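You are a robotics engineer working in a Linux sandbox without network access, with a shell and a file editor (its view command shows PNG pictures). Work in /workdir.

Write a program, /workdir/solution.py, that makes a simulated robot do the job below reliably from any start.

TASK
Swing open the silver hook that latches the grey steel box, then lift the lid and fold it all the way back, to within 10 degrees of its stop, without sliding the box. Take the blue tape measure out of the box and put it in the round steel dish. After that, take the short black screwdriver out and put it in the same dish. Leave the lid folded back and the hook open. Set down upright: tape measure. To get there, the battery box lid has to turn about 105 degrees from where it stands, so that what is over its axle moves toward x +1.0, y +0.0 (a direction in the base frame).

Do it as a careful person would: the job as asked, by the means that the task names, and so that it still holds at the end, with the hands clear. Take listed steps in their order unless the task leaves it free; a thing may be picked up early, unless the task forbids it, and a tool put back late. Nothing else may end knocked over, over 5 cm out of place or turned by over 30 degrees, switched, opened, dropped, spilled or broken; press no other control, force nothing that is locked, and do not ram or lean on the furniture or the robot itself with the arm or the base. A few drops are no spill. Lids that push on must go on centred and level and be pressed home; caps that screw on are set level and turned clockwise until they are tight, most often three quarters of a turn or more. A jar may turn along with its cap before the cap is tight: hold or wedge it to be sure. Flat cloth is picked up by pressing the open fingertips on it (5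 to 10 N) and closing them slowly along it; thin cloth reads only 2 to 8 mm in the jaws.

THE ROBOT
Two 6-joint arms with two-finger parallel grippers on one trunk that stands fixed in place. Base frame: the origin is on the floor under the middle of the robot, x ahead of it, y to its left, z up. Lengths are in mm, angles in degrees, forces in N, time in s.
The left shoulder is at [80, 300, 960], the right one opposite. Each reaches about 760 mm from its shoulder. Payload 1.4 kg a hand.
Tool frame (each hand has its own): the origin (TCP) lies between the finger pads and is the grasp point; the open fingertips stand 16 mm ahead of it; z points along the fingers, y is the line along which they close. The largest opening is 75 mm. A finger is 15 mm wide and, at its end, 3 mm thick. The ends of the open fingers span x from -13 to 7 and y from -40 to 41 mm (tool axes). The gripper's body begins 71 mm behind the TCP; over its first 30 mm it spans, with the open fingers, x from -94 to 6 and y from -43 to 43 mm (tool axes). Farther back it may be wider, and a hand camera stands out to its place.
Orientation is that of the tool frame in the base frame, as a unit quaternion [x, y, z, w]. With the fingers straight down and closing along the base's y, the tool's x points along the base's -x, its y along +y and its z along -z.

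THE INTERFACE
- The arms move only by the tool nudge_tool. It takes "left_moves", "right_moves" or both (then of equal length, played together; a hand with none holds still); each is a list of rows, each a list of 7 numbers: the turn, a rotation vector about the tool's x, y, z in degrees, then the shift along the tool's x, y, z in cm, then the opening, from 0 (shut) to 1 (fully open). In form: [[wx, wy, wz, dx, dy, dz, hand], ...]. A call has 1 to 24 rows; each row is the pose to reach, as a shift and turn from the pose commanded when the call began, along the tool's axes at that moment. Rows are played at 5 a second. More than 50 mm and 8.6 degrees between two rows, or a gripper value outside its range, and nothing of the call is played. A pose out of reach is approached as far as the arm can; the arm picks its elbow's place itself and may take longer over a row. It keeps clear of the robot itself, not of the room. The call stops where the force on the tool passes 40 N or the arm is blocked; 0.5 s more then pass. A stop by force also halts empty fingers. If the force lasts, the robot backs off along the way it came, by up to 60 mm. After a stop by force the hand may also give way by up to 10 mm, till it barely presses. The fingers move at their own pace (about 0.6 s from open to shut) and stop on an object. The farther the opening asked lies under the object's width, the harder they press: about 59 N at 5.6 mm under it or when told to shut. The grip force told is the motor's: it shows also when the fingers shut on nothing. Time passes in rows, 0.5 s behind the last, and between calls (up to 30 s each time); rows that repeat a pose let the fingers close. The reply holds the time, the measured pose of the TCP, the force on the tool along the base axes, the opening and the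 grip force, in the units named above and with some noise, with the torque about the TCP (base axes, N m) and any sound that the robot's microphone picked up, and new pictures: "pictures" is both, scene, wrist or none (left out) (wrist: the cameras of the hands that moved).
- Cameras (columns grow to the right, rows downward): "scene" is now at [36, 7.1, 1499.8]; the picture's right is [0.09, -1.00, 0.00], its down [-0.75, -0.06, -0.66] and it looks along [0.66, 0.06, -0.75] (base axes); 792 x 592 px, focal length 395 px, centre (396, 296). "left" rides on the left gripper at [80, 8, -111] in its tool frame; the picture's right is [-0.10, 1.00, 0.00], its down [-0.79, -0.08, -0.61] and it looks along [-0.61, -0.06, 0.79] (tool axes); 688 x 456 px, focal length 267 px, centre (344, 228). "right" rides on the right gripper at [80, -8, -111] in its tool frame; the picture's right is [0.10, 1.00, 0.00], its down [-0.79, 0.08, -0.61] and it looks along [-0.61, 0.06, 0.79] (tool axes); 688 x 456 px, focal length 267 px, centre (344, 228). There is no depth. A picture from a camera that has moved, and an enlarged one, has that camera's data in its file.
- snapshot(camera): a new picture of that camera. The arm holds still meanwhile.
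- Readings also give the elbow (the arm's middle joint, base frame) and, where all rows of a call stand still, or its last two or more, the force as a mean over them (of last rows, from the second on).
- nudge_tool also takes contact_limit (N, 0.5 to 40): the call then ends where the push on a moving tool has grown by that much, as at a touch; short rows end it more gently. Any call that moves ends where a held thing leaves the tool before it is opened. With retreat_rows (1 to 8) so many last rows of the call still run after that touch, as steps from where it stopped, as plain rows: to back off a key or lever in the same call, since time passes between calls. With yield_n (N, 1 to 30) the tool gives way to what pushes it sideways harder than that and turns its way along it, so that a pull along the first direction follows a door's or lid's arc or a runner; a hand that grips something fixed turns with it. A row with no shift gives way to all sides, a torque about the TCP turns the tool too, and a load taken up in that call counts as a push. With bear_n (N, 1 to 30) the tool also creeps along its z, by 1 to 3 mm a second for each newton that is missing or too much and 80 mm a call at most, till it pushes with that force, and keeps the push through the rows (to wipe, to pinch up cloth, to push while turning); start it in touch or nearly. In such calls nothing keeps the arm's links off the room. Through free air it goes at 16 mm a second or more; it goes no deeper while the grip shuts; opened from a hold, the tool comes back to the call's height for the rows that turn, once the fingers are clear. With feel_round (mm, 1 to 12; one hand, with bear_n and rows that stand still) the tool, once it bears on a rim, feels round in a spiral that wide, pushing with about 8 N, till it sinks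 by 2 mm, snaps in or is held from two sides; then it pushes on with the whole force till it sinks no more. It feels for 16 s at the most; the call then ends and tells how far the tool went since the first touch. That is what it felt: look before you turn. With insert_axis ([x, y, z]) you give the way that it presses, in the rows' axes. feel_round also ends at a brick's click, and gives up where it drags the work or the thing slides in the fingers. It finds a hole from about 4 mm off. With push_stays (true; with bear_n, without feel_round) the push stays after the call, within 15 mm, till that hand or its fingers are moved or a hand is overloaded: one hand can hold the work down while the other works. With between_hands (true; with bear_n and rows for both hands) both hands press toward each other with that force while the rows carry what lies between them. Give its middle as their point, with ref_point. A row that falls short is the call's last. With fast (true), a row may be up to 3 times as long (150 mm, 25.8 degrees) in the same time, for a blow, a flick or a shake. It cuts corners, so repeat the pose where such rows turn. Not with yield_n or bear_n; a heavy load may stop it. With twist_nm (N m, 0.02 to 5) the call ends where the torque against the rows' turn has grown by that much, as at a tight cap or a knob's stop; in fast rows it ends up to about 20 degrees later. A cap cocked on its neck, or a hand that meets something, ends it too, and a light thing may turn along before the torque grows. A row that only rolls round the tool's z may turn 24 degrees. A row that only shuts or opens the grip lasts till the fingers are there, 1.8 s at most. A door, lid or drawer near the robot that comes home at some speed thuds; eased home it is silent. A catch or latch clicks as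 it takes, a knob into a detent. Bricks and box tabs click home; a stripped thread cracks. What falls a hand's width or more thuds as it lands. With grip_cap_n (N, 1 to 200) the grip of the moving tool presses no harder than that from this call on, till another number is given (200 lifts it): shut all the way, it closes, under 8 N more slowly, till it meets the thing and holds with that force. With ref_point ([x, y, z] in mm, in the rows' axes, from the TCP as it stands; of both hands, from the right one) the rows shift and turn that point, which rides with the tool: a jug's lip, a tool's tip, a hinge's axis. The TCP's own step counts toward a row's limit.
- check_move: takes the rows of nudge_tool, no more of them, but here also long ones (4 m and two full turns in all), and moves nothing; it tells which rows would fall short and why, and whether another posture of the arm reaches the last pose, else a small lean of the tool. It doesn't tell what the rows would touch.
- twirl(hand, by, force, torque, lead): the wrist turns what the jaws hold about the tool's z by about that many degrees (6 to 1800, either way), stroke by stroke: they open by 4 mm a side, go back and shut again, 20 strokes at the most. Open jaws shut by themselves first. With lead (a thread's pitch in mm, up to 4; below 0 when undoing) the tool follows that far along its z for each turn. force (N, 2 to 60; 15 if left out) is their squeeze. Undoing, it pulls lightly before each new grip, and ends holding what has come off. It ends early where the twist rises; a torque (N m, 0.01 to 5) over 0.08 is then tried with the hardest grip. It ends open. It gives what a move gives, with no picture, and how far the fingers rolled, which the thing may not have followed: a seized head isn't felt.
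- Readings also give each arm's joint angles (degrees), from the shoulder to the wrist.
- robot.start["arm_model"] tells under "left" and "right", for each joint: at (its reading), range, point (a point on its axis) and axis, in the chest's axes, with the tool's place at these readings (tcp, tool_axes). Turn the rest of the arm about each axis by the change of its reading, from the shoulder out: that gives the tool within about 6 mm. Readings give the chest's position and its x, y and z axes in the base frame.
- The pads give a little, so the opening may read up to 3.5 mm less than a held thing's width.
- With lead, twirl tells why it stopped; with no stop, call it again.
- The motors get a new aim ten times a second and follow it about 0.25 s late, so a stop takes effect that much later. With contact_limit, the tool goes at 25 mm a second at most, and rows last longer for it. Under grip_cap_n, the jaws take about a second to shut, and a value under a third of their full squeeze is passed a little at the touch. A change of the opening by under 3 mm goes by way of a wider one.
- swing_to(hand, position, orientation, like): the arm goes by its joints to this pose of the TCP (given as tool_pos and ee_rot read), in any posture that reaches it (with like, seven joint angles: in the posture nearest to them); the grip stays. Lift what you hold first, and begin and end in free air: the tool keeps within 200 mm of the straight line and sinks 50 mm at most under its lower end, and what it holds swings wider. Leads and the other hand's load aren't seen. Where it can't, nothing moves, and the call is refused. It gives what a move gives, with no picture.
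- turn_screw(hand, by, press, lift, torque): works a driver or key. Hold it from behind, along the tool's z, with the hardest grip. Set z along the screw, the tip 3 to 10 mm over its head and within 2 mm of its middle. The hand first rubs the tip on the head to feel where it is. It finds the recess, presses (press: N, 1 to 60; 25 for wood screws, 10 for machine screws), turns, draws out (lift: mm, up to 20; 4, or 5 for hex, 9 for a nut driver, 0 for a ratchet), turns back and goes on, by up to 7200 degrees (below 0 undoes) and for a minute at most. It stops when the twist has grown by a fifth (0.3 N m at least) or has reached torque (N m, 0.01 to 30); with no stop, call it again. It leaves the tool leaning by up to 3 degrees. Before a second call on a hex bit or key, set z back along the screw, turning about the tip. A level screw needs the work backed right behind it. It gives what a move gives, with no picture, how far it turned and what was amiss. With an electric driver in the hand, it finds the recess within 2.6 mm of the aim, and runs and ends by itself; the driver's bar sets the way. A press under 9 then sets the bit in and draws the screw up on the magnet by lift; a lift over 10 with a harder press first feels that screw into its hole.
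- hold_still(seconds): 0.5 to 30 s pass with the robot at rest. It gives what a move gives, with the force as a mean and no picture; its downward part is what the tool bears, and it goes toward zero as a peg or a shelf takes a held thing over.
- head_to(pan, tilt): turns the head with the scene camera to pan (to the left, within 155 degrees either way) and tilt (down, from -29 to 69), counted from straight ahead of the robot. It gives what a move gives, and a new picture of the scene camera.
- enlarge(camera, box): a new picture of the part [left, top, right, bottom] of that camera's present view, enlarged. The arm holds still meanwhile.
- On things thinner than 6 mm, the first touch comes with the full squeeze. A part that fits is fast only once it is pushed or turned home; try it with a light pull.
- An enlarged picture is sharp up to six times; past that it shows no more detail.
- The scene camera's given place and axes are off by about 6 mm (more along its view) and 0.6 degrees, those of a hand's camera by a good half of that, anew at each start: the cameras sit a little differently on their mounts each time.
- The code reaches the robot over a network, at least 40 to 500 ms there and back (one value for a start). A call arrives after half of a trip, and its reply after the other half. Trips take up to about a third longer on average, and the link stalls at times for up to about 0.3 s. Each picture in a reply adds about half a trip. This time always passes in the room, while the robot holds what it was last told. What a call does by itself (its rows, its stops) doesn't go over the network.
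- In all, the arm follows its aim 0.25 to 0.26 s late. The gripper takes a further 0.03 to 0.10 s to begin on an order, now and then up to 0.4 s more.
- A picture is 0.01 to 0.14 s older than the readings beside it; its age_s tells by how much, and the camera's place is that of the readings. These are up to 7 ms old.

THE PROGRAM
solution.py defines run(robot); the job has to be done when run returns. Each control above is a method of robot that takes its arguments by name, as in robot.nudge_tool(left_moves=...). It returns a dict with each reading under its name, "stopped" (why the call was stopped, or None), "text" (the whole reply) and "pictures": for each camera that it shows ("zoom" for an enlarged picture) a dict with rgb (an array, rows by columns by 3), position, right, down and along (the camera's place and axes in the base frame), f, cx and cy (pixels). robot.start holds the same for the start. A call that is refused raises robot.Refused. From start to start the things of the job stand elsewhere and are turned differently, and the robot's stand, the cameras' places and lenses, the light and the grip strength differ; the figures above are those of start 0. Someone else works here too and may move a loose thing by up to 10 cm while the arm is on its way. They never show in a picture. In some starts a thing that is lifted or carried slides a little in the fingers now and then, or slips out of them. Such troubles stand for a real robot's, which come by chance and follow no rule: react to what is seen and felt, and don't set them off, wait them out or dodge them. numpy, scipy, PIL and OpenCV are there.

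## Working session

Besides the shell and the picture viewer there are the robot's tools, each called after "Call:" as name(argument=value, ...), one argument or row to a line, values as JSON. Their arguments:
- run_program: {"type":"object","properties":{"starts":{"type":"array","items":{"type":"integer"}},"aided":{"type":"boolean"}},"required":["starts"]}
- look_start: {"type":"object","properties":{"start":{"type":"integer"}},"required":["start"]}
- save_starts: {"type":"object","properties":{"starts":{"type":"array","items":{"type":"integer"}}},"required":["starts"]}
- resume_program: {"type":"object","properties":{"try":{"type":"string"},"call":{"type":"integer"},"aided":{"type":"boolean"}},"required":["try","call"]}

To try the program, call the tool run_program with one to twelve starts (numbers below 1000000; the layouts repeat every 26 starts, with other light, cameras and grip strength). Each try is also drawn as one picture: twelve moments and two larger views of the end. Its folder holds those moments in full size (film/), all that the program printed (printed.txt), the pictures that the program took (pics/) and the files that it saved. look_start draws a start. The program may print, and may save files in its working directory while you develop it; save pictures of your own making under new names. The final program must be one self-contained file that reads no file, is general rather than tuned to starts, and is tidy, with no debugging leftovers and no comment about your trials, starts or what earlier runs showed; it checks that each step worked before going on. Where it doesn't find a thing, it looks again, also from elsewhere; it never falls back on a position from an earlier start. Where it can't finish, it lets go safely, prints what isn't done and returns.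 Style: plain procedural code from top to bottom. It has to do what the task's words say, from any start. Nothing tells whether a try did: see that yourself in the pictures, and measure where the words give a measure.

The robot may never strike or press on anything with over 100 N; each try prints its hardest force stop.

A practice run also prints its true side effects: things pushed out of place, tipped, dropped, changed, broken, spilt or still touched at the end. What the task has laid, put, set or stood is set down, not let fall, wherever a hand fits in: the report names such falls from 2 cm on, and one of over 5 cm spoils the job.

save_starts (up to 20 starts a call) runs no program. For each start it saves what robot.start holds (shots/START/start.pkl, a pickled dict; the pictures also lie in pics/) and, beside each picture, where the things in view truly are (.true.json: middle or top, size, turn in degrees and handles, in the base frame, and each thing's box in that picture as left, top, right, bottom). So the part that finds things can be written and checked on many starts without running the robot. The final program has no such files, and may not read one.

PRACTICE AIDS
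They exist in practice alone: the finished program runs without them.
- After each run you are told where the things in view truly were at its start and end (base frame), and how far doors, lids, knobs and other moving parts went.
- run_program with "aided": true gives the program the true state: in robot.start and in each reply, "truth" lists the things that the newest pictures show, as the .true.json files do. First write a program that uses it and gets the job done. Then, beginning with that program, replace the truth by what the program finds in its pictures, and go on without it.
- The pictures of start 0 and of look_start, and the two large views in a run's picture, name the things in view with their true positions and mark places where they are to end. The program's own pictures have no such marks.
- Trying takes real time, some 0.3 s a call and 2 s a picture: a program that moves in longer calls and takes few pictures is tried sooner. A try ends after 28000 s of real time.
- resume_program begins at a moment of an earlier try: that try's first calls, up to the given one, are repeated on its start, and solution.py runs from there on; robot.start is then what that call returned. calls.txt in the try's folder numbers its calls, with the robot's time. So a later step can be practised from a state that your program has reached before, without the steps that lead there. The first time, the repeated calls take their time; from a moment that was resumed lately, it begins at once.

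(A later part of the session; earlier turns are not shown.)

View /workdir/pics/t.png

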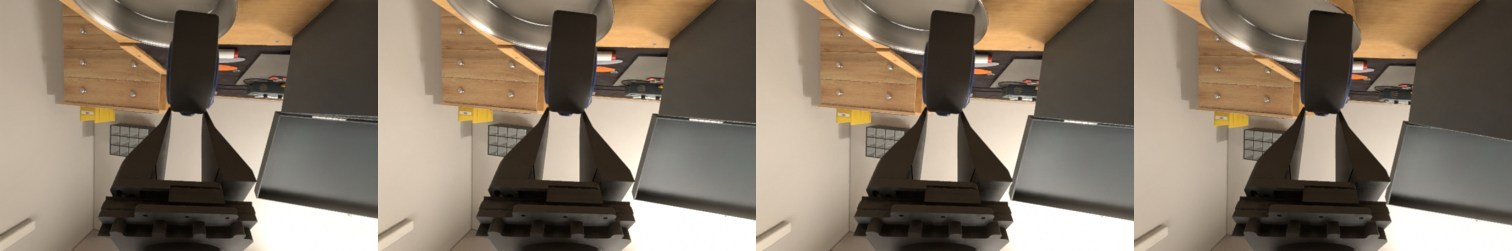

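```bash
cd /workdir; ls dev runs; wc dev/p*.py
```

```text
dev:
brief.py
build.sh
devwrap.py
fing.py
fing2.py
handviz.py
handviz2.py
kin_probe.py
lib.py
mont.py
old_p86.txt
p0_head.py
p1_arm.py
p2_vis.py
p3_box.py
p4_world.py
p50_scene.py
p55_things.py
p6_move.py
p7_look.py
p80_box.py
p86_plan.py
p88_carry.py
p9_run.py
rect.py
replay.py
t_ahead.py
t_bias.py
t_carry.py
t_find.py
t_fit.py
t_fit2.py
t_kin.py
t_lid.py
t_map.py
t_plan.py
t_plate.py
t_rect2.py
t_scene.py
t_shape.py
t_stiff.py
util.py

runs:
003_start1
004_start1
005_start5
006_start1
007_start1
007_start4
008_start0
008_start3
008_start4
008_start6
009_start1
010_start1
011_start1
012_start29
012_start32
012_start39
012_start46
013_start29
013_start39
013_start43
013_start46
013_start47
014_start47
   98   303  2387 dev/p0_head.py
   92   658  4669 dev/p1_arm.py
  184  1170  8765 dev/p2_vis.py
   85   598  4357 dev/p3_box.py
  168  1097  8393 dev/p4_world.py
   76   491  4011 dev/p50_scene.py
  182  1359 10472 dev/p55_things.py
  164   869  7461 dev/p6_move.py
  121   690  5892 dev/p7_look.py
  203  1311 10206 dev/p80_box.py
  237  1759 13357 dev/p86_plan.py
  242  1307 11111 dev/p88_carry.py
   57   230  2296 dev/p9_run.py
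 1909 11842 93377 total
```

```bash
cd /workdir/dev; cat p0_head.py p1_arm.py p2_vis.py
```

```text
"""Unlatch and open the steel box, then move the tape measure and the screwdriver to the dish.

Lengths are in mm and angles in degrees. The box frame has its origin on the floor under the
middle of the box; u runs from the front to the hinges, v to the left and z up.
"""
import functools

import cv2
import numpy as np
from scipy import ndimage
from scipy.spatial.transform import Rotation

TABLE = 760.0
RIM = 883.0
LID_TOP = 908.0
HINGE = np.array([102.0, 0.0, 884.0])
HOOK_PIVOT = np.array([-106.0, 0.0, 855.0])
LID_STOP = 105.0
LID_TIPPED = 90.0
LID_WEIGHT = 3.2
HOOK_STOP = 70.0
UP = np.array([0.0, 0.0, 1.0])
SIDE = {"left": 1.0, "right": -1.0}
OTHER = {"left": "right", "right": "left"}
RANDOM = np.random.default_rng(0)


class GiveUp(Exception):
    """A step cannot be finished."""


# ---------------------------------------------------------------- geometry

def frame(rotation=None, origin=(0, 0, 0)):
    T = np.eye(4)
    if rotation is not None:
        T[:3, :3] = rotation
    T[:3, 3] = origin
    return T


def spin(vector):
    """Rotation matrix of a rotation vector in degrees."""
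    return Rotation.from_rotvec(np.asarray(vector, float), degrees=True).as_matrix()


def spin_of(matrix):
    return Rotation.from_matrix(matrix).as_rotvec(degrees=True)


def turn_about(point, vector):
    R = spin(vector)
    return frame(R, point - R @ point)


def apply(T, points):
    return np.asarray(points, float) @ T[:3, :3].T + T[:3, 3]


def inv(T):
    return frame(T[:3, :3].T, -T[:3, :3].T @ T[:3, 3])


def norm(vectors):
    return np.linalg.norm(vectors, axis=-1)


def unit(vectors):
    vectors = np.asarray(vectors, float)
    return vectors / (norm(vectors)[..., None] + 1e-12)


def wrap(angle, period=360.0):
    return (angle + period / 2) % period - period / 2


def flat_frame(x, y, yaw, z=0.0):
    return frame(spin([0, 0, yaw]), (x, y, z))


def frames(rotations, origins):
    shape = np.broadcast_shapes(rotations.shape[:-2], np.shape(origins)[:-1])
    T = np.zeros(shape + (4, 4))
    T[..., :3, :3], T[..., :3, 3], T[..., 3, 3] = rotations, origins, 1
    return T


def combinations(*ranges):
    return np.stack(np.meshgrid(*ranges, indexing="ij"), axis=-1).reshape(-1, len(ranges)).astype(float)


def lid_frame(angle):
    return turn_about(HINGE, [0, angle, 0])


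def hook_frame(angle):
    return turn_about(HOOK_PIVOT, [angle, 0, 0])


# ---------------------------------------------------------------- the arms' kinematics and shape

BASE_Y, BASE_X, SHOULDER_R, SHOULDER_Z = 300.0, 60.0, 20.0, 960.0
UPPER_ARM, FOREARM, FOREARM_BEND, WRIST_LINK = 264.0, np.hypot(245.0, 60.0), np.arctan2(60.0, 245.0), 74.0
WRIST_IN_TOOL = np.array([-44.0, 0.0, -166.3])
JOINT_LOW = np.array([-148.0, -88.0, 2.0, -88.0, 2.0, -118.0])
JOINT_HIGH = np.array([173.0, 118.0, 175.0, 88.0, 178.0, 118.0])


def arm_chain(hand, joints):
    """Shoulder, elbow, wrist pitch joint and wrist centre, and the tool's pose, for rows of joint angles."""
    q = np.radians(np.asarray(joints, float))
    side = SIDE[hand]
    heading = -side * q[..., 0]
    zero = np.zeros_like(heading)
    out = np.stack([np.cos(heading), np.sin(heading), zero], axis=-1)
    across = np.stack([-np.sin(heading), np.cos(heading), zero], axis=-1)

    def leaning(angle):
        return np.sin(angle)[..., None] * out + np.cos(angle)[..., None] * UP

    shoulder = np.array([BASE_X, side * BASE_Y, SHOULDER_Z]) + SHOULDER_R * out
    elbow = shoulder + UPPER_ARM * leaning(q[..., 1])
    pitch_joint = elbow + FOREARM * leaning(q[..., 1] + q[..., 2] - FOREARM_BEND)
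    pitch = q[..., 1] + q[..., 2] + q[..., 3]
    wrist = pitch_joint + WRIST_LINK * leaning(pitch)
    yaw, roll = (side * (q[..., 4] - np.pi / 2))[..., None], (-side * q[..., 5])[..., None]
    z = np.cos(yaw) * leaning(pitch) + np.sin(yaw) * across
    x = leaning(pitch + np.pi / 2)
    x = np.cos(roll) * x + np.sin(roll) * np.cross(z, x)
    T = np.zeros(heading.shape + (4, 4))
    T[..., :3, :3] = np.stack([x, np.cross(z, x), z], axis=-1)
    T[..., :3, 3] = wrist - T[..., :3, :3] @ WRIST_IN_TOOL
    T[..., 3, 3] = 1
    return np.stack([shoulder, elbow, pitch_joint, wrist], axis=-2), T


def tool_at(hand, joints):
    return arm_chain(hand, joints)[1]


def joints_for(hand, T):
    """Joint angles for tool poses (elbow up), and how many degrees they keep from the nearest limit."""
    side = SIDE[hand]
    x, z = T[..., :3, 0], T[..., :3, 2]
    wrist = T[..., :3, 3] + T[..., :3, :3] @ WRIST_IN_TOOL - (BASE_X, side * BASE_Y, SHOULDER_Z)
    heading = np.arctan2(wrist[..., 1], wrist[..., 0])
    zero = np.zeros_like(heading)
    out = np.stack([np.cos(heading), np.sin(heading), zero], axis=-1)
    across = np.stack([-np.sin(heading), np.cos(heading), zero], axis=-1)
    pitch = wrap(np.arctan2((z * out).sum(axis=-1), z[..., 2]) - 2.0, 2 * np.pi) + 2.0
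    yaw = np.arcsin(np.clip((z * across).sum(axis=-1), -1, 1))
    level_x = np.cos(pitch)[..., None] * out - np.sin(pitch)[..., None] * UP
    roll = np.arctan2((x * np.cross(z, level_x)).sum(axis=-1), (x * level_x).sum(axis=-1))
    r = np.hypot(wrist[..., 0], wrist[..., 1]) - SHOULDER_R - WRIST_LINK * np.sin(pitch)
    h = wrist[..., 2] - WRIST_LINK * np.cos(pitch)
    cosine = (r * r + h * h - UPPER_ARM ** 2 - FOREARM ** 2) / (2 * UPPER_ARM * FOREARM)
    bend = np.arccos(np.clip(cosine, -1, 1))
    lift = np.arctan2(r, h) - np.arctan2(FOREARM * np.sin(bend), UPPER_ARM + FOREARM * np.cos(bend))
    elbow = bend + FOREARM_BEND
    q = np.degrees(np.stack([-side * heading, lift, elbow, pitch - lift - elbow, side * yaw + np.pi / 2, -side * roll], axis=-1))
    room = np.minimum(q - JOINT_LOW, JOINT_HIGH - q).min(axis=-1)
    room = np.minimum(room, np.where(cosine < 1, np.degrees(bend) - 12, -12 - 100 * (cosine - 1)))
    room = np.minimum(room, 70 - np.degrees(np.abs(yaw)))
    return q, np.minimum(room, (np.hypot(wrist[..., 0], wrist[..., 1]) - 90) / 3)


# Cuts through a finger: z, its far end in x, and its thickness.
FINGER_CUTS = [(16, -9, 3), (0, -21, 5), (-13, -35, 7), (-30, -58, 15), (-38, -92, 19), (-47, -92, 22), (-68, -92, 24)]


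def corners_of(low, high):
    return np.array([(x, y, z) for x in (low[0], high[0]) for y in (low[1], high[1]) for z in (low[2], high[2])], float)


def hand_pieces(opening):
    """Convex pieces of the gripper in its tool frame."""
    pieces = [corners_of((-94, -44, -90), (7, 44, -60)), corners_of((-74, -30, -200), (-14, 30, -90))]
    for side in (1, -1):
        cuts = [[(x, side * (opening / 2 + y), z) for x in (far, 7) for y in (0, thick)] for z, far, thick in FINGER_CUTS]
        pieces += [np.array(a + b, float) for a, b in zip(cuts, cuts[1:])]
    return pieces


def camera_mount(hand):
    """The nominal pose of a hand's camera in its tool frame."""
    side = SIDE[hand]
    right, along = np.array([-0.0976 * side, 0.9952, 0.0]), np.array([-0.6091, -0.0597 * side, 0.7909])
    axes = Rotation.from_matrix(np.array([right, np.cross(along, right), along]).T).as_matrix()
    return frame(axes, (80.4, 7.9 * side, -110.7))


# ---------------------------------------------------------------- fitting edges to pictures

STEP, WARM_LEFT, LINE = 0, 1, 2


def make_view(picture):
    """A picture with its camera's pose and the channels in which edges are sought."""
    rgb = picture["rgb"].astype(np.float32)
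    log = np.log(cv2.GaussianBlur(rgb, (0, 0), 0.8) + 25.0)
    axes = np.array([picture["right"], picture["down"], picture["along"]], float).T
    return {
        "rgb": rgb,
        "light": log.mean(axis=2),
        "warm": log[..., 0] - log[..., 2],
        "pose": frame(Rotation.from_matrix(axes).as_matrix(), picture["position"]),
        "f": float(picture["f"]),
        "centre": np.array([picture["cx"], picture["cy"]], float) - 0.5,
        "hidden": np.zeros(rgb.shape[:2], np.uint8),
    }


def coarser(view, focal_length):
    """The view reduced to a focal length, if it is finer than that."""
    scale = focal_length / view["f"]
    if scale >= 1:
        return view
    small = {key: cv2.resize(view[key], None, fx=scale, fy=scale, interpolation=cv2.INTER_AREA) for key in ("rgb", "light", "warm", "hidden")}
    small.update({key: cv2.GaussianBlur(small[key], (0, 0), 0.8 * np.sqrt(1 - scale ** 2)) for key in ("light", "warm")})
    return dict(view, **small, f=focal_length, centre=(view["centre"] + 0.5) * scale - 0.5)


def pixels(view, local):
    """Pixels of points that are given in the camera's own axes."""
    return view["f"] * local[..., :2] / np.maximum(local[..., 2:], 1.0) + view["centre"]


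def project(view, points):
    return pixels(view, apply(inv(view["pose"]), points))


def on_plane(view, pix, height):
    """Where the rays through some pixels meet a level plane."""
    pix = np.asarray(pix, float)
    rays = np.concatenate([(pix - view["centre"]) / view["f"], np.ones(pix.shape[:-1] + (1,))], axis=-1)
    rays = rays @ view["pose"][:3, :3].T
    eye = view["pose"][:3, 3]
    return eye + rays * ((height - eye[2]) / np.minimum(rays[..., 2], -1e-3))[..., None]


def sample(image, pix):
    pix = np.asarray(pix, np.float32)
    flat = pix.reshape(-1, 2)
    flat = np.pad(flat, ((0, -len(flat) % 512 + 512), (0, 0))).reshape(-1, 512, 2)
    values = cv2.remap(image, flat, None, cv2.INTER_LINEAR, borderMode=cv2.BORDER_REPLICATE)
    return values.reshape((-1,) + image.shape[2:])[:pix.size // 2].reshape(pix.shape[:-1] + image.shape[2:])


def in_sight(view, pix):
    height, width = view["hidden"].shape
    inside = (pix[..., 0] > 2) & (pix[..., 0] < width - 3) & (pix[..., 1] > 2) & (pix[..., 1] < height - 3)
    return inside & (sample(view["hidden"], pix) == 0)


def outline(corners, kind, spacing, closed=False):
    """Samples along a polygon, as rows of place, direction and kind of edge."""
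    corners = np.array(corners, float)
    ends = np.roll(corners, -1, axis=0) if closed else corners[1:]
    rows = []
    for a, b in zip(corners, ends):
        count = max(1, int(round(norm(b - a) / spacing)))
        for share in (np.arange(count) + 0.5) / count:
            rows.append(np.r_[a + share * (b - a), unit(b - a), kind])
    return np.array(rows)


def moved(T, edges):
    return np.hstack([apply(T, edges[:, :3]), edges[:, 3:6] @ T[:3, :3].T, edges[:, 6:]])


def shaded(eye, points, blocks):
    """Which points lie behind one of the blocks (frame, low corner, high corner)."""
    behind = np.zeros(len(points), bool)
    for T, low, high in blocks:
        start = apply(inv(T), eye)
        way = apply(inv(T), points) - start + 1e-9
        a, b = (np.add(low, 0.3) - start) / way, (np.subtract(high, 0.3) - start) / way
        enter, leave = np.minimum(a, b).max(axis=1), np.maximum(a, b).min(axis=1)
        behind |= (enter < leave) & (enter < 1) & (leave > 0)
    return behind


def edge_response(view, pix, normals, kinds, reach):
    """How much each place across the expected edges looks like such an edge (0 to 1)."""
    offsets = np.arange(-reach - 2, reach + 3)
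    across = pix[:, None] + offsets[None, :, None] * normals[:, None]
    light, warm = sample(view["light"], across), sample(view["warm"], across)
    d_light, d_warm = light[:, 3:-1] - light[:, 1:-3], warm[:, 3:-1] - warm[:, 1:-3]
    strength = np.hypot(d_light, d_warm)
    gate = np.clip((warm[:, 4:] - warm[:, :-4]) / 0.2, 0, 1)
    line = np.abs(light[:, 2:-2] - (light[:, 4:] + light[:, :-4]) / 2) - np.abs(light[:, 4:] - light[:, :-4]) / 2
    kinds = kinds[:, None]
    strength = np.where(kinds == WARM_LEFT, strength * gate, np.where(kinds == LINE, 2 * np.maximum(line, 0), strength))
    strength = np.maximum(strength - 0.015, 0)
    return strength / (strength + 0.08) * in_sight(view, across[:, 2:-2])


def linearise(view, model, x, sigma):
    """Visible edge samples of a model, and how they shift across themselves with its parameters."""
    edges, seen = model(x, True)
    pix = pixels(view, edges[:, :3])
    seen = seen & (edges[:, 2] > 20) & in_sight(view, pix)
    edges, pix = edges[seen], pix[seen]
    along = unit(pixels(view, edges[:, :3] + edges[:, 3:6]) - pix)
    normals = np.stack([along[:, 1], -along[:, 0]], axis=1)
    slopes = np.zeros((len(pix), len(x)))
    for i, step in enumerate(np.diag(sigma * 0.01)):
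        shifted = pixels(view, model(x + step, False)[0][seen, :3])
        slopes[:, i] = ((shifted - pix) * normals).sum(axis=1) * 100
    return pix, normals, edges[:, 6], slopes


def search_edges(view, model, x, mean, sigma, ceiling):
    """Coarse stage of a fit: a shrinking random search over the edge responses, which count up to a ceiling."""
    pix, normals, kinds, slopes = linearise(view, model, x, sigma)
    if len(pix) < 8:
        return x
    spread = np.median(norm(slopes))
    reach = int(np.clip(3.5 * spread, 6, 90))
    response = edge_response(view, pix, normals, kinds, reach)
    response = response / np.maximum(ndimage.maximum_filter1d(response, 5, axis=1), ceiling)
    rows = np.arange(len(pix))[None]
    offset = (x - mean) / sigma
    best = np.zeros((1, len(x)))
    for scale in (1.0, 0.5, 0.3, 0.15, 0.08, 0.04):
        width = max(0.8, 0.3 * scale * spread)
        table = ndimage.gaussian_filter1d(ndimage.maximum_filter1d(response, int(width) * 2 + 1, axis=1), width * 0.7, axis=1)
        table = np.pad(table - 0.7 * table.mean(axis=1, keepdims=True), ((0, 0), (1, 1)))
        count = 500 * len(x)
        tries = best[RANDOM.integers(len(best), size=count)] + RANDOM.normal(size=(count, len(x))) * scale
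        tries = np.vstack([best, tries])
        places = np.clip(np.rint(tries @ slopes.T).astype(int) + reach + 1, 0, 2 * reach + 2)
        score = table[rows, places].mean(axis=1) - 0.004 * ((tries + offset) ** 2).sum(axis=1)
        best = tries[np.argsort(-score)[:40]]
    return x + best[0] * sigma


def fit_edges(view, model, mean, sigma, search=2, ceiling=1.0):
    """Parameters at which a model's edges lie on the picture's.

    model(x, with_visibility) gives edge samples in the camera's axes and which of them can be seen.
    Returns the parameters, the share of the samples that found an edge, their number and the
    parameters' standard errors.
    """
    mean, sigma = np.array(mean, float), np.array(sigma, float)
    x = mean.copy()
    for _ in range(search):
        x = search_edges(view, model, x, mean, sigma, ceiling)
    for width in (2.5, 2.0, 1.5, 1.2, 1.0):
        pix, normals, kinds, slopes = linearise(view, model, x, sigma)
        if len(pix) < 8:
            return x, 0.0, len(pix), sigma
        response = edge_response(view, pix, normals, kinds, 7)
        rows = np.arange(len(pix))
        peaks = (response[:, 1:-1] >= response[:, :-2]) & (response[:, 1:-1] >= response[:, 2:])
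        at = (response[:, 1:-1] * peaks * np.exp(-0.5 * (np.arange(-6, 7) / (2 * width)) ** 2)).argmax(axis=1) + 1
        a, b, c = (response[rows, at + k] / (1.0 - response[rows, at + k]) for k in (-1, 0, 1))
        miss = at - 7 + np.clip(0.5 * (a - c) / np.minimum(a - 2 * b + c, -1e-6), -0.5, 0.5)
        weight = response[rows, at] * peaks[rows, at - 1] / (1 + (miss / width) ** 2) ** 2
        normal = (slopes.T * weight) @ slopes / 2 + np.eye(len(x))
        x = x + sigma * np.linalg.solve(normal, (slopes.T * weight) @ miss / 2 - (x - mean) / sigma)
    found = (np.abs(miss) < 1.5) & (response[rows, at] > 0.15) & peaks[rows, at - 1]
    return x, float(found.mean()), len(pix), sigma * np.sqrt(np.diag(np.linalg.inv(normal)))


def best_fit(view, model, mean, sigma):
    """The best of some fits that weigh faint edges differently."""
    fits = []
    for ceiling in (0.3, 1.0, 0.3, 0.5):
        fits.append(fit_edges(view, model, mean, sigma, ceiling=ceiling))
        if fits[-1][1] > 0.96:
            break
    return max(fits, key=lambda fit: fit[1] * min(fit[2], 60))
```

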